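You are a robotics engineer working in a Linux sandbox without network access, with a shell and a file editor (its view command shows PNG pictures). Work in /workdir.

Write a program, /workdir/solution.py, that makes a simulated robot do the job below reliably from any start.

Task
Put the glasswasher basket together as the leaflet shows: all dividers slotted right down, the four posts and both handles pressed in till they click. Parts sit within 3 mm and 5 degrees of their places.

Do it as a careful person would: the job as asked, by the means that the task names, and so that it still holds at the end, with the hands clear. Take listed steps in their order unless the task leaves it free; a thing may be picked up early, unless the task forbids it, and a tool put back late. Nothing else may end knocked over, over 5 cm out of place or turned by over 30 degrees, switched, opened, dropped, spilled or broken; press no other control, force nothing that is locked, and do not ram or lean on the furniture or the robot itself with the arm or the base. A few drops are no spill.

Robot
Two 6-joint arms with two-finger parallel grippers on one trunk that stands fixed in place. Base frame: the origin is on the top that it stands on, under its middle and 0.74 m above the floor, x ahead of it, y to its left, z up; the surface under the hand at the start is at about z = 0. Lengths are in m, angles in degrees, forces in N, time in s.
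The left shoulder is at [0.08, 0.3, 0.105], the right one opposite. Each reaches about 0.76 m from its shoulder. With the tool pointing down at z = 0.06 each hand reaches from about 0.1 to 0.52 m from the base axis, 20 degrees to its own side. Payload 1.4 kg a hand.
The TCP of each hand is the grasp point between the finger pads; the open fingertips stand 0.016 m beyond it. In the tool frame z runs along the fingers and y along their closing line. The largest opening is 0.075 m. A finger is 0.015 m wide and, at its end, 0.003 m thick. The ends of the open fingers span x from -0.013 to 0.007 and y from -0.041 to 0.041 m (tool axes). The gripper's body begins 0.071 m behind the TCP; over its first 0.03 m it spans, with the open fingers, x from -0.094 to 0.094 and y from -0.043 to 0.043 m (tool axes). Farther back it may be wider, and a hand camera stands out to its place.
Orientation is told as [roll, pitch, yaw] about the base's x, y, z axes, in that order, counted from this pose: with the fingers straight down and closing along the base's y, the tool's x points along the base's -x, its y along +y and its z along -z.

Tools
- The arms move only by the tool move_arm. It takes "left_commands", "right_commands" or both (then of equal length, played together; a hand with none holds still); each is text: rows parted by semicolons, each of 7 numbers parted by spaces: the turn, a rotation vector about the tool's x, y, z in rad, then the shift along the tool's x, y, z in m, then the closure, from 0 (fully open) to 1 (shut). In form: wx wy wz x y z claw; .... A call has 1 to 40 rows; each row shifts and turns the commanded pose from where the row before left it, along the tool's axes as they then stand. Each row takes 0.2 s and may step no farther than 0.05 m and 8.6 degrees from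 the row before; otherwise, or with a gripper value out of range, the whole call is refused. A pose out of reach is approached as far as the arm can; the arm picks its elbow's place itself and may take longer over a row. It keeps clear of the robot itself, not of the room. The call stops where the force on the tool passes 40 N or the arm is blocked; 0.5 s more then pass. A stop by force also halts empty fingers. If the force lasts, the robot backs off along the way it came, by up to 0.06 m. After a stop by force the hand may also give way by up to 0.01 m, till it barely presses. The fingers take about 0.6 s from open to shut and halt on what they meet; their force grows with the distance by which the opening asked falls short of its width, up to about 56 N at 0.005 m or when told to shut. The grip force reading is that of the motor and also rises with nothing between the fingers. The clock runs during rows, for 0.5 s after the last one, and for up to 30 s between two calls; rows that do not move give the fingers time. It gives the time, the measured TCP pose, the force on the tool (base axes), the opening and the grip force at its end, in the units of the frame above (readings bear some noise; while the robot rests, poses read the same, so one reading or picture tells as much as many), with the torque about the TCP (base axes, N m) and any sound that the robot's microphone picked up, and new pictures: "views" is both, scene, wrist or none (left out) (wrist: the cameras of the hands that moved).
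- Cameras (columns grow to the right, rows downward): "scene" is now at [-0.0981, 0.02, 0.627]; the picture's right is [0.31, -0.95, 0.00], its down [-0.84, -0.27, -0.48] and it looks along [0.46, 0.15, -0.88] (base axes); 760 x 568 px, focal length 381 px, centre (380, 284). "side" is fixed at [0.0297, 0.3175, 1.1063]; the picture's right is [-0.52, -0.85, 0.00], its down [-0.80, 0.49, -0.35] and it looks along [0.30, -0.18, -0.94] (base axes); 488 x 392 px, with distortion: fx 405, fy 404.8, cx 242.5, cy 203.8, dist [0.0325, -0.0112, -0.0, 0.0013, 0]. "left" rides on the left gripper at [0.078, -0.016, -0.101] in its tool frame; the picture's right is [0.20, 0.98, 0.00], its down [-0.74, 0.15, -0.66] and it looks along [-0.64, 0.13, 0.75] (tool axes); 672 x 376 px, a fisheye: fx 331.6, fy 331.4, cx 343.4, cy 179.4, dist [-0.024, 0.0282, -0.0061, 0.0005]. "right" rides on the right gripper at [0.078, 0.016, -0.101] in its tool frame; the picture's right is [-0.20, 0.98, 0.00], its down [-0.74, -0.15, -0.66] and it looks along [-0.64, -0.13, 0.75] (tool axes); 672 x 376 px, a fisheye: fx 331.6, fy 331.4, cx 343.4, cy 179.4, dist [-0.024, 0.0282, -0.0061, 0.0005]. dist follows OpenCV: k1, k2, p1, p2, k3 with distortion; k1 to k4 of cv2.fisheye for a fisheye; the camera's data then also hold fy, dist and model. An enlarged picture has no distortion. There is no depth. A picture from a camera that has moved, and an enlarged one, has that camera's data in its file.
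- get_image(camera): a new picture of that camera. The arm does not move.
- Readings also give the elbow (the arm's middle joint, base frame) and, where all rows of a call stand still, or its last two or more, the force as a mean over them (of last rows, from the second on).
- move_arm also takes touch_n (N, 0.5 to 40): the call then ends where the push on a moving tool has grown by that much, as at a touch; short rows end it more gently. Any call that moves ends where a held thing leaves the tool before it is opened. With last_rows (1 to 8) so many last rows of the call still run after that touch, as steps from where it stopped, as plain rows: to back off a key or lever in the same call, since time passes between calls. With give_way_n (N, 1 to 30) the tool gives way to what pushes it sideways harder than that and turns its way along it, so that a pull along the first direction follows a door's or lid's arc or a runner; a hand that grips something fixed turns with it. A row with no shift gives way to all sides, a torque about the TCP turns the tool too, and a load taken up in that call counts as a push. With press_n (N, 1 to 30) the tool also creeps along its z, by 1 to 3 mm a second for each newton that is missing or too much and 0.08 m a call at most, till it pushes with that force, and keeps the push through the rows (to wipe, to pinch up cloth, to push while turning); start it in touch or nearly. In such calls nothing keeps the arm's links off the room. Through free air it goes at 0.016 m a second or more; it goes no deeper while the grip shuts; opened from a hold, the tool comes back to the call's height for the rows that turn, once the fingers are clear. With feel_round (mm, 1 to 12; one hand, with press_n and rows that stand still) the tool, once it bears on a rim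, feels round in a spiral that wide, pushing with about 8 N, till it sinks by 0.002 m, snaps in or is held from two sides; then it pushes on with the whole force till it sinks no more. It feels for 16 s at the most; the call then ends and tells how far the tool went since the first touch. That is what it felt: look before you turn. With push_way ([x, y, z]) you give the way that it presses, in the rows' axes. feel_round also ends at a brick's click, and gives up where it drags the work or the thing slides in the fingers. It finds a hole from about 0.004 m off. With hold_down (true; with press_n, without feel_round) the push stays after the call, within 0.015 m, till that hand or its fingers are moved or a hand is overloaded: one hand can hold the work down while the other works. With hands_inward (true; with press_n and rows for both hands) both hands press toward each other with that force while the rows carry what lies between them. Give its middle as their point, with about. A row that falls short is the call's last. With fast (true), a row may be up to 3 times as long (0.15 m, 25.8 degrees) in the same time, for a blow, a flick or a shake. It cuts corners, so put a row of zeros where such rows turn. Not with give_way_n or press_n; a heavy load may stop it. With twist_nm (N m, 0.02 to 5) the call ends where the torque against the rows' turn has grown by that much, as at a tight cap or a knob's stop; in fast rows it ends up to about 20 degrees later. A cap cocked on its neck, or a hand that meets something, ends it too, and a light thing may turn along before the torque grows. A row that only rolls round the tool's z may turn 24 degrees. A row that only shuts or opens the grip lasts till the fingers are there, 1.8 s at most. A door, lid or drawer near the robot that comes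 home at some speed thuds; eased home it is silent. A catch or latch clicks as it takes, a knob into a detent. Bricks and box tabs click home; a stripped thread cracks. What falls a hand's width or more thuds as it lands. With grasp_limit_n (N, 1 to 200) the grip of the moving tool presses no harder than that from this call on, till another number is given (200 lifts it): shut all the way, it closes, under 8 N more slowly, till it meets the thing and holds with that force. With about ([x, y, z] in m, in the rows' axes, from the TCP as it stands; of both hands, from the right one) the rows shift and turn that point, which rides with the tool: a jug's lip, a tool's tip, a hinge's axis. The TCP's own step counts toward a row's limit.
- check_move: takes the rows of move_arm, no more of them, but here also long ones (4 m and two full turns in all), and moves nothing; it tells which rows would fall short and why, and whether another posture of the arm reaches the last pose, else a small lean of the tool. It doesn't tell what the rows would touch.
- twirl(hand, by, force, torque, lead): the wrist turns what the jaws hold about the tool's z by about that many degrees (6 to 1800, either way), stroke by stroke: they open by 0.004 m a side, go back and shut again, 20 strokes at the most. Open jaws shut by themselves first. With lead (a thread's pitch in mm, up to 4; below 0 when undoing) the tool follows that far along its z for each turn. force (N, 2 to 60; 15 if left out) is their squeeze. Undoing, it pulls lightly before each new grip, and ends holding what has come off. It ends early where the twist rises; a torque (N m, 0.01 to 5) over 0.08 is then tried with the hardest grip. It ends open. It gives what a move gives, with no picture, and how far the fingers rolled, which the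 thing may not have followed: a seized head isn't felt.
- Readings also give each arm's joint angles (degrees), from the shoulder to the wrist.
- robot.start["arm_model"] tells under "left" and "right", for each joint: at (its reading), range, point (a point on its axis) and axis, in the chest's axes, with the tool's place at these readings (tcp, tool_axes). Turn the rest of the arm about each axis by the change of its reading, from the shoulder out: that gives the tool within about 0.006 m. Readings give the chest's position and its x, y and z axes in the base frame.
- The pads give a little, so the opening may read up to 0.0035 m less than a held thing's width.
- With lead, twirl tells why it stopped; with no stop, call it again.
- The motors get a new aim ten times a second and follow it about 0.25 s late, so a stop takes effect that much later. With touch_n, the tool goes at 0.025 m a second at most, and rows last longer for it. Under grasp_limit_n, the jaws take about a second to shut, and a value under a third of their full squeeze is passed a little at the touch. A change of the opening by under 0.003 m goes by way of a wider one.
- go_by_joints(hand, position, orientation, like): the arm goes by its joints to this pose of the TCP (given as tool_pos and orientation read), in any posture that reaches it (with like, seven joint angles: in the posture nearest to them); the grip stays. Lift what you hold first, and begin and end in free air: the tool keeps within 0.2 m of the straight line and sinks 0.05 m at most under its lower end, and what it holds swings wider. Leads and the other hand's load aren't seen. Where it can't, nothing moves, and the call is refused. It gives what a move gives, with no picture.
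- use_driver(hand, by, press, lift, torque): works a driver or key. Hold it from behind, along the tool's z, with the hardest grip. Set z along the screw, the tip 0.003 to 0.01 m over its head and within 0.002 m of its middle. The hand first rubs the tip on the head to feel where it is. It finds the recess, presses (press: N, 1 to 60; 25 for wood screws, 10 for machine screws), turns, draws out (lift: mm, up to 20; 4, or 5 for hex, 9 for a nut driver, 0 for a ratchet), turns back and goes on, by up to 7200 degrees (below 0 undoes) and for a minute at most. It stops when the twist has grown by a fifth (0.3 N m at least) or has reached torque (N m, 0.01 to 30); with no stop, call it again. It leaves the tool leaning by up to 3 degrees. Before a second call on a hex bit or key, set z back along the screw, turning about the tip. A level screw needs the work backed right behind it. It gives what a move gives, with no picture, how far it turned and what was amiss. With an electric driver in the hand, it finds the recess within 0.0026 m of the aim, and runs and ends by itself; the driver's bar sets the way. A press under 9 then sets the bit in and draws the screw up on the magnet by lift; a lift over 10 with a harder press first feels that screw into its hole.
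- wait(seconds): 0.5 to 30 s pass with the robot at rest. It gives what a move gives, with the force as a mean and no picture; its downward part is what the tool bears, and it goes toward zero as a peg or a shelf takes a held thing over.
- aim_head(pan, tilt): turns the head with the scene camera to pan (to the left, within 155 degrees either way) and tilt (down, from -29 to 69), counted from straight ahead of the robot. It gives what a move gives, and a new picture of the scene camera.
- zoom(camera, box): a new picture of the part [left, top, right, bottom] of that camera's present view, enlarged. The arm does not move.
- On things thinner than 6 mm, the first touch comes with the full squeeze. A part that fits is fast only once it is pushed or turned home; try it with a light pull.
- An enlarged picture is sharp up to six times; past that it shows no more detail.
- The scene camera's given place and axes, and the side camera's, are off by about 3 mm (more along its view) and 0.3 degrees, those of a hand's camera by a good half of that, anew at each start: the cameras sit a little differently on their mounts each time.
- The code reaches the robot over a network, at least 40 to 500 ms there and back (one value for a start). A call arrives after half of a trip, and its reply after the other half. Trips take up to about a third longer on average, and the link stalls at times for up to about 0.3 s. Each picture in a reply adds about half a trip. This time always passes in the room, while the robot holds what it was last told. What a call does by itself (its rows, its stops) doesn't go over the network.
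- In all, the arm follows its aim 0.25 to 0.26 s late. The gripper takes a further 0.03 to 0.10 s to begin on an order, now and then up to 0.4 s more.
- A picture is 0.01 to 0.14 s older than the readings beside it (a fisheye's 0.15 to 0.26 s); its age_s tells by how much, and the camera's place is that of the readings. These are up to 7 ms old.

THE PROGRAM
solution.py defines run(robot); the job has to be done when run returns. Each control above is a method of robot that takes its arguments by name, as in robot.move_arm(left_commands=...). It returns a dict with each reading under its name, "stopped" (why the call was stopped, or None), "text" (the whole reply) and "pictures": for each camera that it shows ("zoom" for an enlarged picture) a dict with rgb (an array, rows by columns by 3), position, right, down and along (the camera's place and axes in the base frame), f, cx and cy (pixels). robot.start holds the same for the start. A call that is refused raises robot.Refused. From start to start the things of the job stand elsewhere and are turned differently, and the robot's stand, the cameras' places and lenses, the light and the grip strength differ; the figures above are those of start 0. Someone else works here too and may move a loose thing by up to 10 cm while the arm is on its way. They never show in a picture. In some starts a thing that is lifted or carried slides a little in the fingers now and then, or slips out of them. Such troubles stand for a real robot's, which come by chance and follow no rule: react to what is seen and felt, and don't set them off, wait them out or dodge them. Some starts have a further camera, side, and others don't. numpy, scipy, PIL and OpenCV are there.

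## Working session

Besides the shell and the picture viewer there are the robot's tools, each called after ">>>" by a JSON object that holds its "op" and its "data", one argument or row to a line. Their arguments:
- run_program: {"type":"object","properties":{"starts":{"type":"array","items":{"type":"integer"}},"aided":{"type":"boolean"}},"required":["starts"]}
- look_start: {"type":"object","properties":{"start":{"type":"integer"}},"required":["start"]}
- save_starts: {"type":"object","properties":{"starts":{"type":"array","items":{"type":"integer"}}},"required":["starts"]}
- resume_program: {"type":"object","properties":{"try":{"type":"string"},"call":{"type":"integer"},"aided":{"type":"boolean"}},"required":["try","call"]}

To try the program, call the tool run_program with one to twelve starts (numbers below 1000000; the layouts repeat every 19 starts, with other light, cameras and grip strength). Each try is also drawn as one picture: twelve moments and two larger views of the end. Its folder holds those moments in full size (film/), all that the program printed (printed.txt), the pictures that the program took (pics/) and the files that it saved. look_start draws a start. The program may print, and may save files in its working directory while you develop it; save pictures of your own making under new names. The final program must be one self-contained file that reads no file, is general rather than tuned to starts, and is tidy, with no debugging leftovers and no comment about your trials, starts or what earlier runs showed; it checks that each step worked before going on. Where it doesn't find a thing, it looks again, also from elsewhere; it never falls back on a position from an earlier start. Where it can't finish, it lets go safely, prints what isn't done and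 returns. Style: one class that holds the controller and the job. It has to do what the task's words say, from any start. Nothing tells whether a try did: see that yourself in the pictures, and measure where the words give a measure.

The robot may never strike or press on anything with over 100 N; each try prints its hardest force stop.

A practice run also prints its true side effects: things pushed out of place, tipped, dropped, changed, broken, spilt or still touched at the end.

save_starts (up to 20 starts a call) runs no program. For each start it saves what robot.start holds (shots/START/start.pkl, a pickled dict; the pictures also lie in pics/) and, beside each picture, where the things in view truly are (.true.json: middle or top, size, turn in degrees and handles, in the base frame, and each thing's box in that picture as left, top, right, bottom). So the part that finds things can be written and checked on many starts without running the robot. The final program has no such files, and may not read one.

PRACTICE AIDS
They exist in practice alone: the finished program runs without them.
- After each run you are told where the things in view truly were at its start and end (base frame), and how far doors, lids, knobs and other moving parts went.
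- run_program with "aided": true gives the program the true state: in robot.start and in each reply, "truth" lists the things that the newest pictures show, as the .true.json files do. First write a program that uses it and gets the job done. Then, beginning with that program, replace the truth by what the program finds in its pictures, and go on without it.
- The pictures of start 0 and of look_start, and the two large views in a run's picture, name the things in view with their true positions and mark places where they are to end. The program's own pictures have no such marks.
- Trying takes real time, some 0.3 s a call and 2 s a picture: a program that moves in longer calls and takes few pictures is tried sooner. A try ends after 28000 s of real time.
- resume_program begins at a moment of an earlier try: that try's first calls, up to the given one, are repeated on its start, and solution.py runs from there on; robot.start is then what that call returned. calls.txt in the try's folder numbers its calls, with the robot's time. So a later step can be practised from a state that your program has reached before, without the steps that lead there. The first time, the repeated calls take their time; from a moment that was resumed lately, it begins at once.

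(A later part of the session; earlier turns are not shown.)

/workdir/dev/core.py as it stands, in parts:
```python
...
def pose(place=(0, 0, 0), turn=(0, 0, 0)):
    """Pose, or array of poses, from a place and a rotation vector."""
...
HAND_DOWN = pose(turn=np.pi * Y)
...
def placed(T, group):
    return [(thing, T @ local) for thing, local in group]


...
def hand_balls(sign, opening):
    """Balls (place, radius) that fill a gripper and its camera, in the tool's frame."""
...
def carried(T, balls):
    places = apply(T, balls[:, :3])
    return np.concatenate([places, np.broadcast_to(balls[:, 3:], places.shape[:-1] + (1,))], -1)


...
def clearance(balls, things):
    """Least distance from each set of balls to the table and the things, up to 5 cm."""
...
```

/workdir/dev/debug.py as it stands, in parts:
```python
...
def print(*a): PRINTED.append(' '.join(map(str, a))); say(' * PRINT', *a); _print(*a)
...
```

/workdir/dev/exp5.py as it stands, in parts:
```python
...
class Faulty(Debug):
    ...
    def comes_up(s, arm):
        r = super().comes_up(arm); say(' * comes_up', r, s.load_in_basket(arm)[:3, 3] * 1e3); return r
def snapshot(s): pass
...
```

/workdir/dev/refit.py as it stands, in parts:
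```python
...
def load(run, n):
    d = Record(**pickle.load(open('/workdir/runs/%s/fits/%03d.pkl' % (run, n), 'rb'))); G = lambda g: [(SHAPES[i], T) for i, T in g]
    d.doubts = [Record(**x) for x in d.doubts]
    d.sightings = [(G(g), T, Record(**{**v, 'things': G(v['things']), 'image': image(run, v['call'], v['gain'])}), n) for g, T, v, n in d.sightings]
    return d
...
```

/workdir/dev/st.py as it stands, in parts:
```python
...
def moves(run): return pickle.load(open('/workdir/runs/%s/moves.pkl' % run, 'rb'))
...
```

>>> {"op": "run_program", "data": {
  "starts": [1900,1903,1907,1909,1911,1916,1904,1917]
}}

```text
start 1900: the program ran to its end; ended at 1057 s after 606 calls; force stops 0; side effects: none; picture: runs/026_start1900/film.png
truly, at the start (base frame, m): glasswasher basket middle [0.302, 0.203, 0.036], turned -87.0 degrees; long divider middle [0.386, 0.543, 0.034], turned 10.0 degrees; long divider middle [0.395, 0.494, 0.034], turned 10.0 degrees; cross divider middle [0.318, -0.073, 0.034], turned -94.0 degrees; cross divider middle [0.315, -0.118, 0.034], turned -94.0 degrees; cross divider middle [0.312, -0.163, 0.034], turned -94.0 degrees; cross divider middle [0.309, -0.208, 0.034], turned -94.0 degrees; stacking post middle [0.501, -0.085, 0.052], turned -94.0 degrees; stacking post middle [0.498, -0.13, 0.052], turned -94.0 degrees; stacking post middle [0.495, -0.175, 0.052], turned -94.0 degrees; stacking post middle [0.492, -0.22, 0.052], turned -94.0 degrees; basket handle middle [0.291, 0.598, 0.039], turned -80.0 degrees; basket handle middle [0.459, 0.626, 0.039], turned -80.0 degrees; basket post pan middle [0.356, -0.143, 0.012], turned -94.0 degrees; glasswasher basket leaflet middle [0.605, 0.2, 0.133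], turned -92.0 degrees; basket handle pan middle [0.384, 0.558, 0.012], turned -80.0 degrees
truly, at the end (base frame, m): glasswasher basket middle [0.297, 0.206, 0.036], turned -89.0 degrees; long divider middle [0.255, 0.206, 0.036], turned -89.0 degrees; long divider middle [0.339, 0.207, 0.036], turned -89.0 degrees; cross divider middle [0.297, 0.172, 0.036], turned -89.0 degrees; cross divider middle [0.296, 0.308, 0.036], turned -89.0 degrees; cross divider middle [0.296, 0.24, 0.036], turned -89.0 degrees; cross divider middle [0.298, 0.105, 0.036], turned -90.0 degrees; stacking post middle [0.427, 0.382, 0.102], turned -43.0 degrees; stacking post middle [0.167, 0.031, 0.102], turned -59.0 degrees; stacking post middle [0.164, 0.379, 0.102], turned 73.0 degrees; stacking post middle [0.43, 0.034, 0.102], turned 32.0 degrees; basket handle middle [0.295, 0.383, 0.089], turned -89.0 degrees; basket handle middle [0.299, 0.029, 0.089], turned -90.0 degrees; basket post pan middle [0.356, -0.143, 0.012], turned -94.0 degrees; glasswasher basket leaflet middle [0.605, 0.2, 0.133], turned -92.0 degrees
Setback: FAULT in travel<park<release<leave<install
Setback: FAULT in settle<fetch
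Setback: FAULT in settle<fetch
Setback: FAULT in come_down<enter<install
Setback: FAULT in settle<fetch
Setback: FAULT in travel<park<release<leave<install
Setback: the handle is fast
Setback: the post is not right down
seated 12

start 1903: the program ran to its end; ended at 991 s after 621 calls; force stops 0; side effects: none; picture: runs/026_start1903/film.png
truly, at the start (base frame, m): glasswasher basket middle [0.283, -0.006, 0.036], turned 171.0 degrees; long divider middle [0.355, 0.334, 0.034], turned -3.0 degrees; long divider middle [0.352, 0.284, 0.034], turned -3.0 degrees; cross divider middle [0.362, -0.273, 0.034], turned -95.0 degrees; cross divider middle [0.358, -0.318, 0.034], turned -95.0 degrees; cross divider middle [0.354, -0.363, 0.034], turned -95.0 degrees; cross divider middle [0.351, -0.408, 0.034], turned -95.0 degrees; stacking post middle [0.544, -0.288, 0.052], turned -95.0 degrees; stacking post middle [0.54, -0.333, 0.052], turned -95.0 degrees; stacking post middle [0.537, -0.378, 0.052], turned -95.0 degrees; stacking post middle [0.533, -0.422, 0.052], turned -95.0 degrees; basket handle middle [0.273, 0.408, 0.039], turned -93.0 degrees; basket handle middle [0.443, 0.4, 0.039], turned -93.0 degrees; basket handle pan middle [0.355, 0.349, 0.012], turned -93.0 degrees; basket post pan middle [0.399, -0.344, 0.012], turned -95.0 degrees; glasswasher basket leaflet middle [0.616, 0.002, 0.133], turned -92.0 degrees
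truly, at the end (base frame, m): glasswasher basket middle [0.279, 0.003, 0.036], turned 172.0 degrees; long divider middle [0.273, -0.039, 0.036], turned -8.0 degrees; long divider middle [0.285, 0.045, 0.036], turned -8.0 degrees; cross divider middle [0.179, 0.018, 0.036], turned -8.0 degrees; cross divider middle [0.312, -0.002, 0.036], turned -9.0 degrees; cross divider middle [0.245, 0.008, 0.036], turned -8.0 degrees; cross divider middle [0.379, -0.012, 0.036], turned -8.0 degrees; stacking post middle [0.431, -0.152, 0.102], turned -114.0 degrees; stacking post middle [0.47, 0.108, 0.102], turned -39.0 degrees; stacking post middle [0.126, 0.159, 0.102], turned 50.0 degrees; stacking post middle [0.087, -0.101, 0.102], turned 51.0 degrees; basket handle middle [0.454, -0.023, 0.089], turned 172.0 degrees; basket handle middle [0.104, 0.029, 0.089], turned 172.0 degrees; basket post pan middle [0.399, -0.343, 0.012], turned -95.0 degrees; basket handle pan middle [0.355, 0.349, 0.012], turned -93.0 degrees
Setback: FAULT in travel<park<release<leave<install
Setback: FAULT in travel<install
Setback: FAULT in release<leave<install
Setback: the handle is not right down
Setback: FAULT in settle<fetch
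Setback: FAULT in settle<fetch
Setback: FAULT in settle<fetch
Setback: the handle is fast
Setback: FAULT in lift<fetch
Setback: FAULT in come_down<enter<install
Setback: the post is not right down
Setback: the post is fast
Setback: FAULT in settle<fetch
seated 12

start 1907: the program ran to its end; ended at 1019 s after 568 calls; force stops 0; side effects: none; picture: runs/026_start1907/film.png
truly, at the start (base frame, m): glasswasher basket middle [0.346, -0.092, 0.036], turned -90.0 degrees; long divider middle [0.394, 0.245, 0.034], turned -4.0 degrees; long divider middle [0.39, 0.195, 0.034], turned -4.0 degrees; cross divider middle [0.36, -0.374, 0.034], turned -92.0 degrees; cross divider middle [0.359, -0.419, 0.034], turned -92.0 degrees; cross divider middle [0.358, -0.464, 0.034], turned -92.0 degrees; cross divider middle [0.356, -0.509, 0.034], turned -92.0 degrees; stacking post middle [0.543, -0.379, 0.052], turned -92.0 degrees; stacking post middle [0.542, -0.424, 0.052], turned -92.0 degrees; stacking post middle [0.541, -0.469, 0.052], turned -92.0 degrees; stacking post middle [0.539, -0.514, 0.052], turned -92.0 degrees; basket handle middle [0.314, 0.321, 0.039], turned -94.0 degrees; basket handle middle [0.484, 0.308, 0.039], turned -94.0 degrees; basket handle pan middle [0.395, 0.26, 0.012], turned -94.0 degrees; basket post pan middle [0.401, -0.443, 0.012], turned -92.0 degrees; blue tape gun middle [0.264, 0.595, 0.029], turned 5.0 degrees
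truly, at the end (base frame, m): glasswasher basket middle [0.343, -0.087, 0.036], turned -90.0 degrees; long divider middle [0.386, -0.088, 0.036], turned -90.0 degrees; long divider middle [0.302, -0.087, 0.036], turned -90.0 degrees; cross divider middle [0.344, -0.054, 0.036], turned -90.0 degrees; cross divider middle [0.344, -0.121, 0.036], turned -90.0 degrees; cross divider middle [0.343, -0.189, 0.036], turned -90.0 degrees; cross divider middle [0.345, 0.014, 0.036], turned -90.0 degrees; stacking post middle [0.211, -0.261, 0.102], turned -77.0 degrees; stacking post middle [0.474, -0.262, 0.102], turned -90.0 degrees; stacking post middle [0.212, 0.087, 0.102], turned 76.0 degrees; stacking post middle [0.475, 0.086, 0.102], turned -15.0 degrees; basket handle middle [0.344, 0.09, 0.089], turned -90.0 degrees; basket handle middle [0.343, -0.264, 0.089], turned -90.0 degrees; basket handle pan middle [0.395, 0.259, 0.012], turned -94.0 degrees; basket post pan middle [0.4, -0.442, 0.012], turned -92.0 degrees; blue tape gun middle [0.264, 0.595, 0.029], turned 5.0 degrees
Setback: FAULT in view
Setback: FAULT in travel<park<release<leave<install
Setback: FAULT in release<leave<install
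Setback: FAULT in travel<install
Setback: FAULT in travel<park<release<leave<install
Setback: the handle is fast
seated 12

start 1909: the program ran to its end; ended at 866 s after 553 calls; force stops 0; side effects: none; picture: runs/026_start1909/film.png
truly, at the start (base frame, m): glasswasher basket middle [0.328, 0.215, 0.036], turned -87.0 degrees; long divider middle [0.353, 0.545, 0.034], turned 7.0 degrees; long divider middle [0.359, 0.495, 0.034], turned 7.0 degrees; cross divider middle [0.309, -0.063, 0.034], turned -91.0 degrees; cross divider middle [0.308, -0.108, 0.034], turned -91.0 degrees; cross divider middle [0.308, -0.153, 0.034], turned -91.0 degrees; cross divider middle [0.307, -0.198, 0.034], turned -91.0 degrees; stacking post middle [0.492, -0.065, 0.052], turned -91.0 degrees; stacking post middle [0.491, -0.11, 0.052], turned -91.0 degrees; stacking post middle [0.491, -0.155, 0.052], turned -91.0 degrees; stacking post middle [0.49, -0.2, 0.052], turned -91.0 degrees; basket handle middle [0.26, 0.605, 0.039], turned -83.0 degrees; basket handle middle [0.429, 0.624, 0.039], turned -83.0 degrees; basket post pan middle [0.351, -0.131, 0.012], turned -91.0 degrees; glasswasher basket leaflet middle [0.616, 0.209, 0.133], turned -88.0 degrees; basket handle pan middle [0.351, 0.56, 0.012], turned -83.0 degrees
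truly, at the end (base frame, m): glasswasher basket middle [0.329, 0.214, 0.036], turned -87.0 degrees; long divider middle [0.371, 0.216, 0.036], turned -87.0 degrees; long divider middle [0.287, 0.212, 0.036], turned -87.0 degrees; cross divider middle [0.331, 0.18, 0.036], turned -87.0 degrees; cross divider middle [0.323, 0.315, 0.036], turned -87.0 degrees; cross divider middle [0.327, 0.248, 0.036], turned -87.0 degrees; cross divider middle [0.334, 0.113, 0.036], turned -87.0 degrees; stacking post middle [0.188, 0.381, 0.102], turned 3.0 degrees; stacking post middle [0.451, 0.395, 0.102], turned -41.0 degrees; stacking post middle [0.207, 0.033, 0.102], turned -58.0 degrees; stacking post middle [0.469, 0.047, 0.102], turned -147.0 degrees; basket handle middle [0.319, 0.391, 0.089], turned -87.0 degrees; basket handle middle [0.338, 0.037, 0.089], turned -87.0 degrees; basket post pan middle [0.351, -0.13, 0.012], turned -91.0 degrees
Setback: the long divider has slipped out
Setback: FAULT in release<leave<install
Setback: FAULT in release<leave<install
Setback: FAULT in lift<fetch
Setback: FAULT in settle<fetch
Setback: FAULT in view
Setback: the left hand is held up
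seated 12

start 1911: the program ran to its end; ended at 964 s after 533 calls; force stops 0; side effects: none; picture: runs/026_start1911/film.png
truly, at the start (base frame, m): glasswasher basket middle [0.269, 0.034, 0.036], turned 6.0 degrees; long divider middle [0.363, 0.345, 0.034], turned -1.0 degrees; long divider middle [0.362, 0.295, 0.034], turned -1.0 degrees; cross divider middle [0.356, -0.277, 0.034], turned -92.0 degrees; cross divider middle [0.354, -0.322, 0.034], turned -92.0 degrees; cross divider middle [0.352, -0.367, 0.034], turned -92.0 degrees; cross divider middle [0.35, -0.412, 0.034], turned -92.0 degrees; stacking post middle [0.539, -0.285, 0.052], turned -92.0 degrees; stacking post middle [0.537, -0.33, 0.052], turned -92.0 degrees; stacking post middle [0.535, -0.375, 0.052], turned -92.0 degrees; stacking post middle [0.533, -0.42, 0.052], turned -92.0 degrees; basket handle middle [0.279, 0.416, 0.039], turned -91.0 degrees; basket handle middle [0.449, 0.414, 0.039], turned -91.0 degrees; basket handle pan middle [0.363, 0.36, 0.012], turned -91.0 degrees; basket post pan middle [0.396, -0.346, 0.012], turned -92.0 degrees; glasswasher basket leaflet middle [0.624, 0.015, 0.133], turned -91.0 degrees
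truly, at the end (base frame, m): glasswasher basket middle [0.269, 0.033, 0.036], turned 6.0 degrees; long divider middle [0.273, -0.01, 0.036], turned 6.0 degrees; long divider middle [0.264, 0.074, 0.036], turned 6.0 degrees; cross divider middle [0.303, 0.035, 0.036], turned 6.0 degrees; cross divider middle [0.369, 0.044, 0.036], turned 6.0 degrees; cross divider middle [0.235, 0.028, 0.036], turned 6.0 degrees; cross divider middle [0.168, 0.021, 0.036], turned 6.0 degrees; stacking post middle [0.081, 0.144, 0.102], turned -54.0 degrees; stacking post middle [0.11, -0.117, 0.102], turned 36.0 degrees; stacking post middle [0.456, -0.079, 0.102], turned -85.0 degrees; stacking post middle [0.427, 0.182, 0.102], turned -23.0 degrees; basket handle middle [0.445, 0.052, 0.089], turned -174.0 degrees; basket handle middle [0.093, 0.013, 0.089], turned -174.0 degrees; basket handle pan middle [0.363, 0.358, 0.012], turned -91.0 degrees; basket post pan middle [0.396, -0.346, 0.012], turned -93.0 degrees
Setback: FAULT in travel<fetch
Setback: FAULT in lift<fetch
Setback: FAULT in settle<fetch
Setback: FAULT in travel<install
Setback: FAULT in travel<fetch
Setback: FAULT in travel<park<recover
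Setback: FAULT in come_down<enter<install
Setback: FAULT in come_down<enter<install
Setback: FAULT in come_down<enter<install
Setback: FAULT in view
Setback: the post is not right down
seated 12

start 1916: the program ran to its end; ended at 935 s after 565 calls; force stops 0; side effects: none; picture: runs/026_start1916/film.png
truly, at the start (base frame, m): glasswasher basket middle [0.355, 0.132, 0.036], turned -142.0 degrees; long divider middle [0.643, 0.336, 0.034], turned -37.0 degrees; long divider middle [0.613, 0.296, 0.034], turned -37.0 degrees; cross divider middle [0.205, -0.097, 0.034], turned -139.0 degrees; cross divider middle [0.171, -0.126, 0.034], turned -139.0 degrees; cross divider middle [0.136, -0.155, 0.034], turned -139.0 degrees; cross divider middle [0.102, -0.185, 0.034], turned -139.0 degrees; stacking post middle [0.324, -0.236, 0.052], turned -139.0 degrees; stacking post middle [0.289, -0.265, 0.052], turned -139.0 degrees; stacking post middle [0.255, -0.294, 0.052], turned -139.0 degrees; stacking post middle [0.221, -0.324, 0.052], turned -139.0 degrees; basket handle middle [0.617, 0.443, 0.039], turned -127.0 degrees; basket handle middle [0.753, 0.341, 0.039], turned -127.0 degrees; basket post pan middle [0.181, -0.173, 0.012], turned -139.0 degrees; basket handle pan middle [0.652, 0.348, 0.012], turned -127.0 degrees; glasswasher basket leaflet middle [0.586, -0.09, 0.133], turned -134.0 degrees
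truly, at the end (base frame, m): glasswasher basket middle [0.351, 0.134, 0.036], turned -141.0 degrees; long divider middle [0.378, 0.101, 0.036], turned 39.0 degrees; long divider middle [0.325, 0.167, 0.036], turned 39.0 degrees; cross divider middle [0.272, 0.07, 0.036], turned -141.0 degrees; cross divider middle [0.378, 0.155, 0.036], turned -141.0 degrees; cross divider middle [0.43, 0.198, 0.036], turned -141.0 degrees; cross divider middle [0.325, 0.113, 0.036], turned -141.0 degrees; stacking post middle [0.403, 0.346, 0.102], turned -50.0 degrees; stacking post middle [0.569, 0.142, 0.102], turned -67.0 degrees; stacking post middle [0.133, 0.127, 0.102], turned -51.0 degrees; stacking post middle [0.299, -0.078, 0.102], turned -66.0 degrees; basket handle middle [0.489, 0.246, 0.089], turned -141.0 degrees; basket handle middle [0.214, 0.023, 0.089], turned -141.0 degrees; basket post pan middle [0.182, -0.173, 0.012], turned -139.0 degrees
Setback: FAULT in travel<park<survey
Setback: FAULT in settle<fetch
Setback: FAULT in settle<fetch
Setback: FAULT in view
Setback: FAULT in lift<fetch
Setback: FAULT in release<leave<install
Setback: FAULT in lift<fetch
Setback: the post is not right down
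Setback: the post is fast
Setback: FAULT in settle<fetch
Setback: FAULT in lift<fetch
seated 12

start 1904: the program ran to its end; ended at 1298 s after 666 calls; force stops 0; side effects: none; picture: runs/026_start1904/film.png
truly, at the start (base frame, m): glasswasher basket middle [0.299, 0.049, 0.036], turned -91.0 degrees; long divider middle [0.321, 0.374, 0.034], turned -1.0 degrees; long divider middle [0.32, 0.324, 0.034], turned -1.0 degrees; cross divider middle [0.276, -0.214, 0.034], turned -91.0 degrees; cross divider middle [0.275, -0.259, 0.034], turned -91.0 degrees; cross divider middle [0.274, -0.304, 0.034], turned -91.0 degrees; cross divider middle [0.273, -0.349, 0.034], turned -91.0 degrees; stacking post middle [0.459, -0.218, 0.052], turned -91.0 degrees; stacking post middle [0.458, -0.263, 0.052], turned -91.0 degrees; stacking post middle [0.457, -0.308, 0.052], turned -91.0 degrees; stacking post middle [0.456, -0.353, 0.052], turned -91.0 degrees; basket handle middle [0.237, 0.445, 0.039], turned -91.0 degrees; basket handle middle [0.407, 0.443, 0.039], turned -91.0 degrees; basket post pan middle [0.318, -0.282, 0.012], turned -91.0 degrees; basket handle pan middle [0.321, 0.389, 0.012], turned -91.0 degrees; glasswasher basket leaflet middle [0.575, 0.05, 0.133], turned -90.0 degrees
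truly, at the end (base frame, m): glasswasher basket middle [0.295, 0.052, 0.036], turned -89.0 degrees; long divider middle [0.252, 0.052, 0.036], turned -89.0 degrees; long divider middle [0.337, 0.053, 0.036], turned -89.0 degrees; cross divider middle [0.294, 0.086, 0.036], turned -89.0 degrees; cross divider middle [0.293, 0.153, 0.036], turned -89.0 degrees; cross divider middle [0.296, -0.049, 0.036], turned -89.0 degrees; cross divider middle [0.296, 0.019, 0.036], turned -89.0 degrees; stacking post middle [0.161, 0.224, 0.102], turned -74.0 degrees; stacking post middle [0.429, -0.12, 0.102], turned -89.0 degrees; stacking post middle [0.166, -0.124, 0.102], turned -31.0 degrees; stacking post middle [0.424, 0.228, 0.102], turned -89.0 degrees; basket handle middle [0.298, -0.125, 0.089], turned -89.0 degrees; basket handle middle [0.292, 0.229, 0.089], turned -89.0 degrees; basket post pan middle [0.318, -0.282, 0.012], turned -91.0 degrees; basket handle pan middle [0.321, 0.389, 0.012], turned -91.0 degrees
Setback: FAULT in settle<fetch
Setback: FAULT in travel<fetch
Setback: FAULT in view
Setback: FAULT in come_down<enter<install
Setback: FAULT in settle<fetch
Setback: FAULT in view
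Setback: FAULT in view
Setback: FAULT in come_down<enter<install
Setback: FAULT in view
Setback: FAULT in settle<fetch
Setback: FAULT in settle<fetch
Setback: FAULT in settle<fetch
Setback: the post is not right down
Setback: FAULT in set_opening<release<leave<lift<fetch
Setback: the post is fast
Setback: FAULT in travel<install
Setback: FAULT in come_down<enter<install
seated 12

start 1917: the program ran to its end; ended at 1116 s after 637 calls; force stops 0; side effects: none; picture: runs/026_start1917/film.png
truly, at the start (base frame, m): glasswasher basket middle [0.287, 0.052, 0.036], turned -92.0 degrees; long divider middle [0.396, 0.392, 0.034], turned 2.0 degrees; long divider middle [0.398, 0.342, 0.034], turned 2.0 degrees; cross divider middle [0.327, -0.208, 0.034], turned -90.0 degrees; cross divider middle [0.327, -0.253, 0.034], turned -90.0 degrees; cross divider middle [0.327, -0.298, 0.034], turned -90.0 degrees; cross divider middle [0.327, -0.343, 0.034], turned -90.0 degrees; stacking post middle [0.51, -0.208, 0.052], turned -90.0 degrees; stacking post middle [0.51, -0.253, 0.052], turned -90.0 degrees; stacking post middle [0.51, -0.298, 0.052], turned -90.0 degrees; stacking post middle [0.51, -0.343, 0.052], turned -90.0 degrees; basket handle middle [0.309, 0.459, 0.039], turned -88.0 degrees; basket handle middle [0.479, 0.465, 0.039], turned -88.0 degrees; basket post pan middle [0.37, -0.275, 0.012], turned -90.0 degrees; basket handle pan middle [0.395, 0.407, 0.012], turned -88.0 degrees; glasswasher basket leaflet middle [0.624, 0.061, 0.133], turned -88.0 degrees
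truly, at the end (base frame, m): glasswasher basket middle [0.285, 0.05, 0.036], turned -92.0 degrees; long divider middle [0.243, 0.051, 0.036], turned -92.0 degrees; long divider middle [0.328, 0.049, 0.036], turned -92.0 degrees; cross divider middle [0.283, -0.051, 0.036], turned -92.0 degrees; cross divider middle [0.286, 0.084, 0.036], turned -92.0 degrees; cross divider middle [0.284, 0.016, 0.036], turned -92.0 degrees; cross divider middle [0.289, 0.151, 0.036], turned -92.0 degrees; stacking post middle [0.149, -0.12, 0.102], turned -47.0 degrees; stacking post middle [0.412, -0.127, 0.102], turned -168.0 degrees; stacking post middle [0.159, 0.228, 0.102], turned -61.0 degrees; stacking post middle [0.422, 0.22, 0.102], turned -30.0 degrees; basket handle middle [0.29, 0.227, 0.089], turned -91.0 degrees; basket handle middle [0.281, -0.127, 0.089], turned -92.0 degrees; basket post pan middle [0.37, -0.275, 0.012], turned -90.0 degrees; basket handle pan middle [0.396, 0.407, 0.012], turned -88.0 degrees
Setback: FAULT in travel<install
Setback: FAULT in come_down<enter<install
Setback: FAULT in settle<fetch
Setback: FAULT in slot_down<install
Setback: FAULT in view
Setback: FAULT in settle<fetch
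Setback: FAULT in recover
Setback: FAULT in view
Setback: FAULT in travel<park<recover
Setback: FAULT in slot_down<install
Setback: FAULT in press_home<press_home<install
Setback: FAULT in view
Setback: FAULT in lift<fetch
Setback: FAULT in come_down<enter<install
Setback: FAULT in recover
Setback: FAULT in recover
Setback: FAULT in travel<install
Setback: FAULT in recover
Setback: FAULT in travel<fetch
seated 12
```

```bash
cd /workdir; f=runs/026_start1909/log.txt; grep -B16 -A26 "slipped" $f | sed -E 's/ +/ /g' | cut -c1-200; echo ......; grep -B14 -A3 "held up" $f | sed -E 's/ +/ /g' | cut -c1-200; grep -h "comes_up" runs/026*/log.txt | tr '\n' ';' | sed -E 's/ +/ /g; s/\* comes_up//g'
```

```text
 fit 24 handle q=0.00 [0.] [0] [ 0.1 -0. -0. -0.1 -0.2 -0.3] cpu 0.03
 plan left (15,53,30) cost 2.9 [362.28 497.36 4.1 ] to [ 0. 42.2 6. ] cpu 0.4
 #56 l t=97 n=15 p [364. 492.4 106.4] lag [-2.45 0.5 -5.4 ] [-0.12 0.9 0.34] F [0.0, -0.3, 1.3] w 0.0275 q [-36. 4. 106. 44. 76. -25.] 
 fit 25 long d q=0.89 [0.89] [295] [ 1.3 -0.3 -0.8 -1.7 -2.1 -0.4] cpu 0.04
 hand [-1.69 -1.37 -0.29] [4.64 2.7 2.47]
 #58 l t=98 n=3 p [359.1 495.4 81.2] lag [-1.88 -0.14 -4.77] [ 0.44 0.61 -0.16] F [-0.4, 0.3, 1.0] w 0.0275 q [-36. 5. 110. 39. 77. -26.] 
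 #59 l t=100 n=1 p [359.2 494.9 78.9] lag [-1.1 -0.16 -1.96] [ 0.6 0.29 -0.29] F [0.1, -0.3, 1.8] w 0.0275 q [-36. 5. 111. 39. 78. -26.] 
 #60 l t=101 n=1 p [359.4 494.7 78.9] lag [-0.67 -0.04 0.05] [ 0.75 0.05 -0.31] F [-0.8, -0.3, 0.5] w 0.0275 q [-36. 5. 111. 39. 78. -26.] 
 #61 l t=102 n=1 p [359.4 495.2 79.1] lag [-0.19 -0.48 1.86] [ 0.81 -0.2 -0.21] F [0.5, -0.3, 0.7] w 0.0275 q [-36. 5. 111. 39. 78. -26.] 
 fit 26 long d q=0.85 [0.85] [318] [-0.1 0. -0.3 1.2 1.1 0.1] cpu 0.05
 hand [-1.57 -1.39 -0.03] [3.52 3.71 1.81]
 #63 l t=104 n=3 p [374.4 496.8 62.5] lag [-0.89 -1.7 -5.28] [-0.09 0.4 0.08] F [-1.2, 0.7, 1.8] w 0.0275 q [-34. 8. 112. 33. 78. -25.] 
 #64 l t=105 n=1 p [372.9 495.1 55.4] lag [-0.13 -1.37 -4.64] [-0.32 0.49 0.02] F [0.0, -0.2, 1.7] w 0.0275 q [-34. 8. 113. 32. 78. -25.] 
 #65 l t=107 n=0 p [373.1 494.4 54.8] lag [-0.32 -0.67 -4.04] [-0.13 0.42 0.12] F [-0.9, -0.8, 1.6] w 0.0025 q [-34. 8. 113. 33. 78. -25.] 
lift #65 left
 #66 l t=109 n=6 p [372.4 493.6 85.2] lag [ 0.39 0.13 10.56] [ 0.66 -1. 0.04] F [0.1, 0.0, -1.4] w 0.0000 q [-34. 8. 106. 42. 78. -25.] 
 * PRINT Setback: the long divider has slipped out
recover #66
seek #66 left
release #66 left
 #67 l t=111 n=0 p [372.8 494.3 87.6] lag [-0.01 -0.57 8.17] [ 0.65 -0.9 0.04] F [-0.1, 0.4, -2.3] w 0.0160 q [-34. 8. 106. 42. 78. -25.] 
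 #68 l t=113 n=4 p [374. 494.5 127.6] lag [-1.2 -0.77 8.17] [ 0.54 -0.71 -0. ] F [0.6, 0.4, -1.7] w 0.0160 q [-34. 7. 97. 51. 78. -25.] 
park #68 left
 #69 l t=117 n=14 p [298.1 324.9 378. ] lag [-1.07 -1.6 3.18] [-0.14 -0.73 -0.48] F [0.3, 0.6, 1.9] w 0.0160 q [-13. -44. 103. 44. 80. -3.] 
 fit 27 basket q=0.95 [0.95] [749] [-0. 0. 0. 0.1 0. 0.1] cpu 0.05
 fit 28 long d q=0.18 [0.18] [226] [-2.8 -0.4 -0.1 -1.4 0.7 -5. ] cpu 0.16
 fit 29 long d q=0.70 [0.7] [205] [ 0.5 -0.3 -0.1 1. -1. -3.1] cpu 0.01
 * align inspect long divider 2 [[435.7, 76.1, -6.1], [120.4, -257.3, -4.0]]
park #70 left
park #70 right
 fit 30 basket q=0.94 [0.94] [749] [-0. 0. -0. -0.1 -0. 0. ] cpu 0.05
fetch #71 long divider 
 fit 31 rack q=0.68 [0.68] [347] [ 0.1 -0.1 -0. 0.4 1.3 -2. ] cpu 0.34
 fit 32 handle q=0.10 [0.1] [2] [ 0.1 -0. -0. -0.1 -0.3 -0.3] cpu 0.03
 plan left (15,53,25) cost 2.8 [364.47 497.95 1.02] to [ 0. 42.2 6. ] cpu 0.3
 #73 l t=122 n=15 p [367.6 493.4 100.6] lag [-2.61 0.51 -2.36] [-0.11 0.89 -0.09] F [-2.8, -3.0, -2.3] w 0.0280 q [-34. 8. 102. 47. 80. -25.] 
 fit 33 handle q=0.82 [0.82] [291] [ 0.4 -0.8 0.4 -1.3 1.2 0. ] cpu 0.04
 hand [-2.27 -1.93 -0.46] [4.54 5.05 2.38]
 #75 l t=124 n=2 p [363.7 492.4 82.4] lag [-2.67 0.65 -5.03] [0.34 0.82 0.2 ] F [0.8, -0.3, 1.7] w 0.0280 q [-34. 9. 104. 46. 81. -25.] 
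 #76 l t=125 n=1 p [363.4 493.5 79.4] lag [-2.16 -0.28 -4.49] [0.13 0.48 0.3 ] F [-0.2, 0.3, 1.0] w 0.0280 q [-33. 9. 105. 45. 82. -25.] 
 fit 34 handle q=0.78 [0.78] [294] [ 0.3 0.4 -0.3 0.8 0.2 0.4] cpu 0.05
 hand [-2.37 -1.47 -0.15] [3.96 5.16 1.66]
 #78 l t=127 n=3 p [374.6 495.1 52.2] lag [-1.83 -1.35 -4.34] [-0.14 0.66 0.28] F [-0.2, 1.8, 2.0] w 0.0280 q [-33. 12. 108. 38. 82. -24.] 
......
recover #435
 #436 l t=683 n=6 p [473. -98.5 183.7] lag [ 0.4 -2.4 -9.1] [0.71 0.64 0.01] F [-3.4, 5.1, -2.4] w 0.0357 q [ 50. 42. 44. 50. 115. 24.] 
park #436 left
 #437 l t=688 n=22 p [294.2 321.4 382. ] lag [ 2.33 -1.89 -3.18] [ 0.49 -0.16 -0.64] F [0.5, -1.0, 2.4] w 0.0357 q [-15. -45. 103. 43. 76. -2.] 
park #437 right
 fit 192 basket q=0.93 [0.93] [1377] [-0. -0.1 -0. -0.1 0.5 -0.4] cpu 0.10
fetch #438 post 
 fit 193 rack q=0.96 [0.96] [511] [-0.1 0. 0. -0. 0. -0.5] cpu 0.05
 plan left (0,76,50) cost 7.8 [ 494.87 -108.21 5.97] to [ 174. -131.5 56. ] cpu 1.3
 #440 l t=695 n=22 p [480. -83.4 141.5] lag [ 2.21 -5.01 -5.34] [-0.01 -0.11 -0.72] F [-3.8, 3.7, -0.8] w 0.0357 q [ 39. 35. 66. 32. 74. -14.] 
 fit 194 post q=0.89 [0.89] [285] [-0.1 -0.1 0.6 0.1 -1.2 -2.4] cpu 0.05
 hand [ 0.19 -1.04 -1.13] [ 1.27 -2.21 1.3 ]
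 #442 l t=697 n=3 p [484.7 -89.3 129.8] lag [ 1.71 -5.24 -18.43] [ 0.31 0.62 -0.76] F [0.9, 0.1, 6.9] w 0.0357 q [ 39. 37. 66. 30. 73. -14.] 
 #443 l t=698 n=1 p [484.9 -89. 129.3] lag [ 0.96 -5.63 -29.73] [ 0.6 1.28 -0.89] F [1.6, -1.5, 10.7] w 0.0357 q [ 39. 37. 66. 30. 73. -14.] 
 * PRINT Setback: the left hand is held up
recover #443
 #444 l t=701 n=9 p [484. -87.4 197.3] lag [ 0.9 -1.6 -8. ] [ 0.67 0.84 -0.06] F [-6.2, 4.9, -3.5] w 0.0357 q [ 39. 38. 49. 44. 73. -14.] 
park #444 left
  True [ -1.05 -41.02 16.74];  False [-182.13 2.57 65.12];  True [-171.85 133.05 70.57];  True [-175.77 123.82 89.05];  True [ 0.44 -41.69 19.25];  True [34.98 -2.65 21.62];  False [177.82 -4.94 58.11];  False [-169.86 -130.95 56.83];  True [31.08 -2.08 15.71];  True [-31.74 -0.8 79.65];  False [-176.05 129.12 65.35];  False [-174.4 128.21 53.48];  True [36.02 1.19 23.31];  True [35.39 2.93 19.24];  True [177.97 0.91 75.71];  False [174.17 6.05 57.89];  True [-1.05 44.47 21.17];  True [-0.5 44.51 19.04];  True [ 174.6 -131.3 76.91];  True [100.51 0.53 20.31];  False [ 171.35 -125.18 57.28];  True [-31.94 1.5 22.57];  True [33.76 2.26 66.72];  True [-34.95 1.12 59.7 ];  True [-34.49 1.11 20.89];  True [-177.07 -0.73 82.47];
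```

```bash
cd /workdir/dev; OMP_NUM_THREADS=1 python3 refit.py 026_start1909 23 29 31 33 34 194; sed -n '/^fetch #71/,/^install/p' ../runs/026_start1909/log.txt | tail -12 | sed -E 's/ +/ /g' | cut -c1-170; python3 - <<'E'
import pickle
for m in pickle.load(open('/workdir/runs/026_start1909/moves.pkl','rb')):
    if m[0] in (65,66,67): print(m[0],[l for l in m[3]['text'].split('\n') if 'grip' in l and 'left' in l or not l.startswith(('left','right','chest','head'))],m[3]['stopped'])
E
```

```text
23 0.8839285714285714 0.8839285714285714 [0.88]
29 0.7024390243902439 0.7024390243902439 [0.7]
31 0.6829971181556196 0.6829971181556196 [0.68]
33 0.8178694158075601 0.8178694158075601 [0.82]
34 0.7755102040816325 0.7755102040816325 [0.78]
194 0.887719298245614 0.887719298245614 [0.89]
 #73 l t=122 n=15 p [367.6 493.4 100.6] lag [-2.61 0.51 -2.36] [-0.11 0.89 -0.09] F [-2.8, -3.0, -2.3] w 0.0280 q [-34. 8. 102. 47. 80. -25.] 
 fit 33 handle q=0.82 [0.82] [291] [ 0.4 -0.8 0.4 -1.3 1.2 0. ] cpu 0.04
 hand [-2.27 -1.93 -0.46] [4.54 5.05 2.38]
 #75 l t=124 n=2 p [363.7 492.4 82.4] lag [-2.67 0.65 -5.03] [0.34 0.82 0.2 ] F [0.8, -0.3, 1.7] w 0.0280 q [-34. 9. 104. 46. 81. -25.] 
 #76 l t=125 n=1 p [363.4 493.5 79.4] lag [-2.16 -0.28 -4.49] [0.13 0.48 0.3 ] F [-0.2, 0.3, 1.0] w 0.0280 q [-33. 9. 105. 45. 82. -25.] 
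 fit 34 handle q=0.78 [0.78] [294] [ 0.3 0.4 -0.3 0.8 0.2 0.4] cpu 0.05
 hand [-2.37 -1.47 -0.15] [3.96 5.16 1.66]
 #78 l t=127 n=3 p [374.6 495.1 52.2] lag [-1.83 -1.35 -4.34] [-0.14 0.66 0.28] F [-0.2, 1.8, 2.0] w 0.0280 q [-33. 12. 108. 38. 82. -24.] 
 #79 l t=129 n=0 p [374.6 494.6 51.7] lag [-1.82 -0.85 -3.84] [0.03 0.78 0.26] F [-0.2, -0.4, 2.5] w 0.0027 q [-33. 12. 108. 38. 82. -24.] 
lift #79 left
 #80 l t=131 n=6 p [373. 493.5 80.9] lag [-0.21 0.25 11.96] [ 0.97 -0.82 0.15] F [1.0, -0.2, -3.0] w 0.0027 q [-33. 12. 102. 46. 82. -24.] 
install #80 left 
65 ['time_s: 107.0', 'left_gripper_width: 0.0025', 'left_gripper_force: 60.5'] None
66 ['time_s: 109.2', 'left_gripper_width: 0.0', 'left_gripper_force: 46.3'] None
67 ['time_s: 111.0', 'left_gripper_width: 0.016', 'left_gripper_force: 0.0'] None
```

View /tmp/m.png

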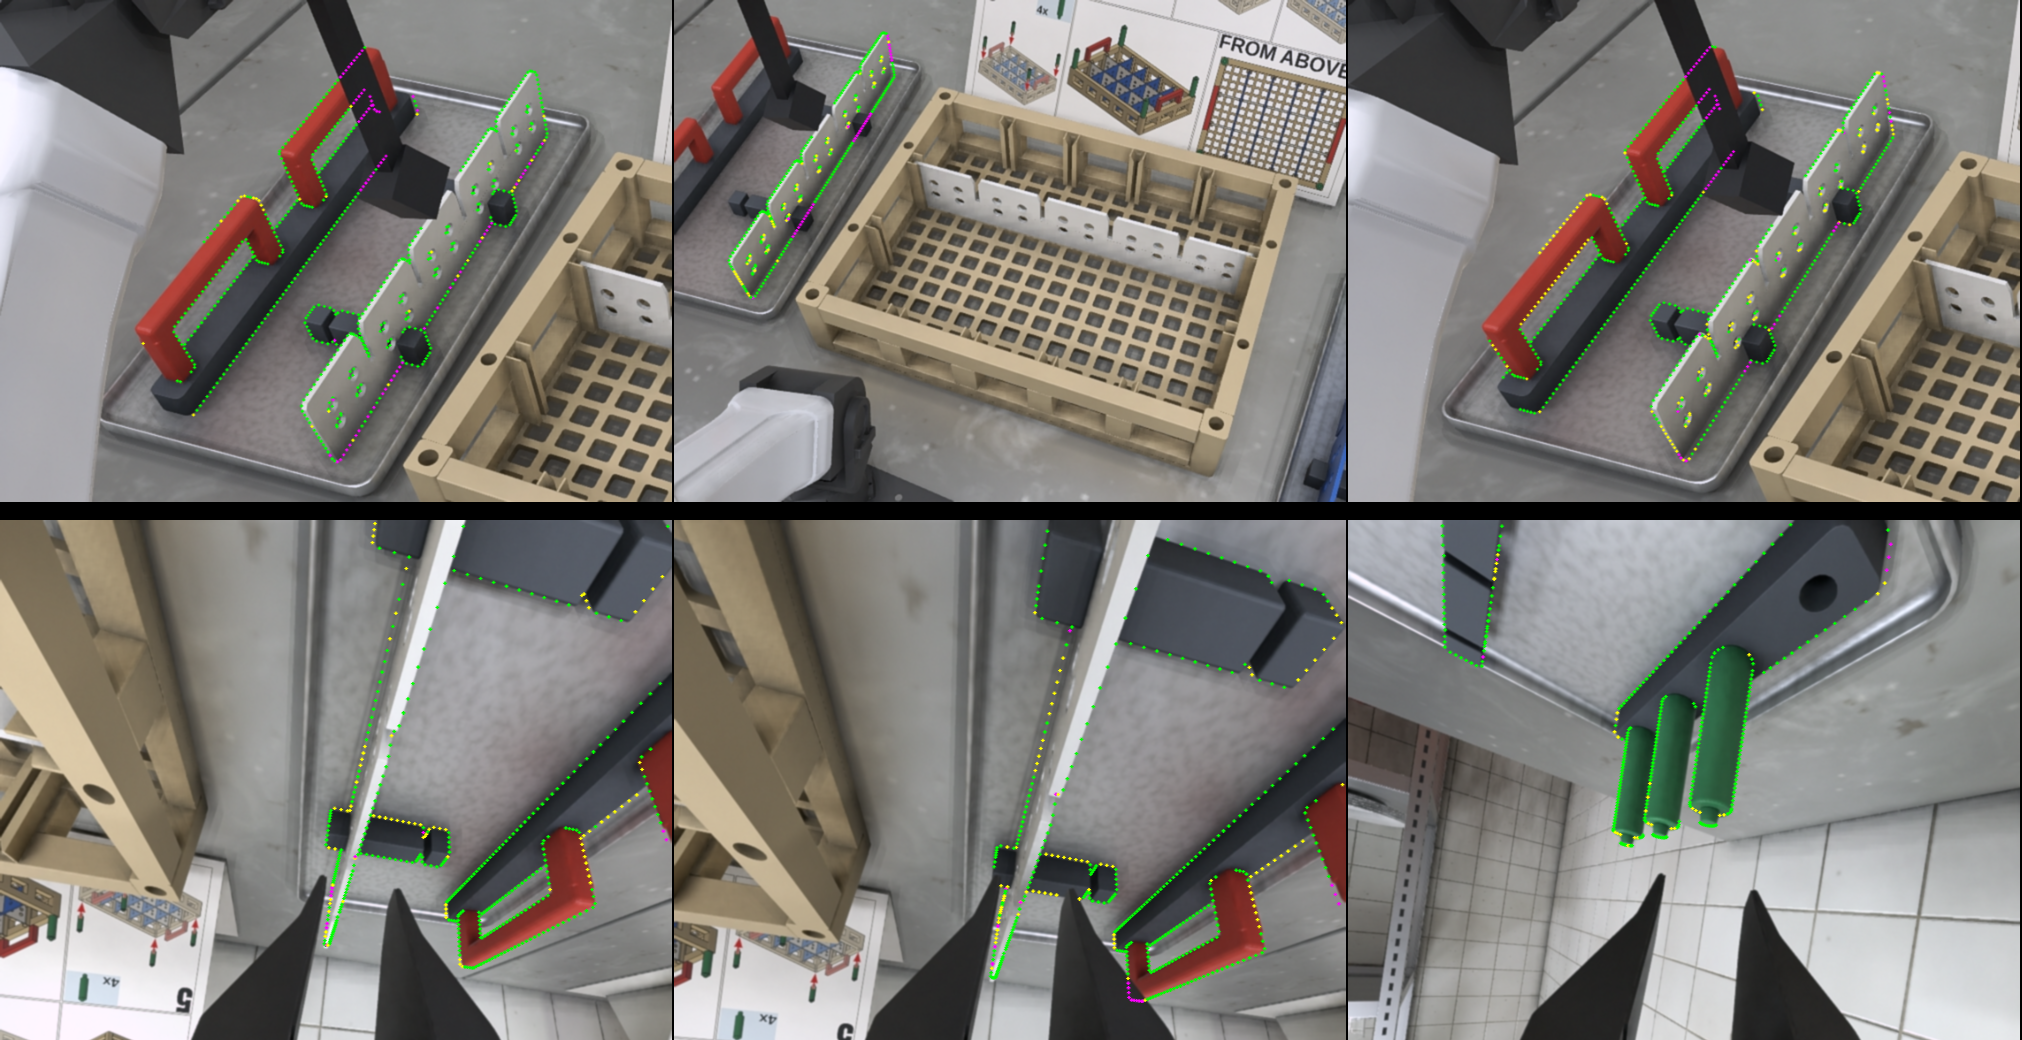

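```bash
cd /workdir/dev; OMP_NUM_THREADS=1 python3 - <<'E'
from refit import *
import pickle
d=load('026_start1909',192); B=d.places[0]; G=d.sightings[0][0]
M={m[0]:m for m in pickle.load(open('/workdir/runs/026_start1909/moves.pkl','rb'))}
for n in (440,442,443):
    st=M[n][3]; T=pose(st['left_tool_pos'],Rotation.from_euler('xyz',st['left_orientation'],degrees=True).as_rotvec())@HAND_DOWN
    T[:3,3]+=np.array([1.27,-2.21,1.3])*1e-3
    b=carried(T,hand_balls(1,.036))
    r=[(round(float(clearance(b[i:i+1][None],[t])[0]*1e3),1),t[0].name,i) for t in placed(B,G) for i in range(len(b)) if clearance(b[i:i+1][None],[t])[0]<.01]
    print(n,len(b),sorted(r)[:3])
E
grep -c "held up" /workdir/runs/02[0-6]*/log.txt | grep -v ":0"
```

```text
440 86 []
442 86 [(3.1, 'handle', 85)]
443 86 [(2.6, 'handle', 85)]
/workdir/runs/023_start7/log.txt:1
/workdir/runs/025_start166570/log.txt:1
/workdir/runs/026_start1909/log.txt:1
```

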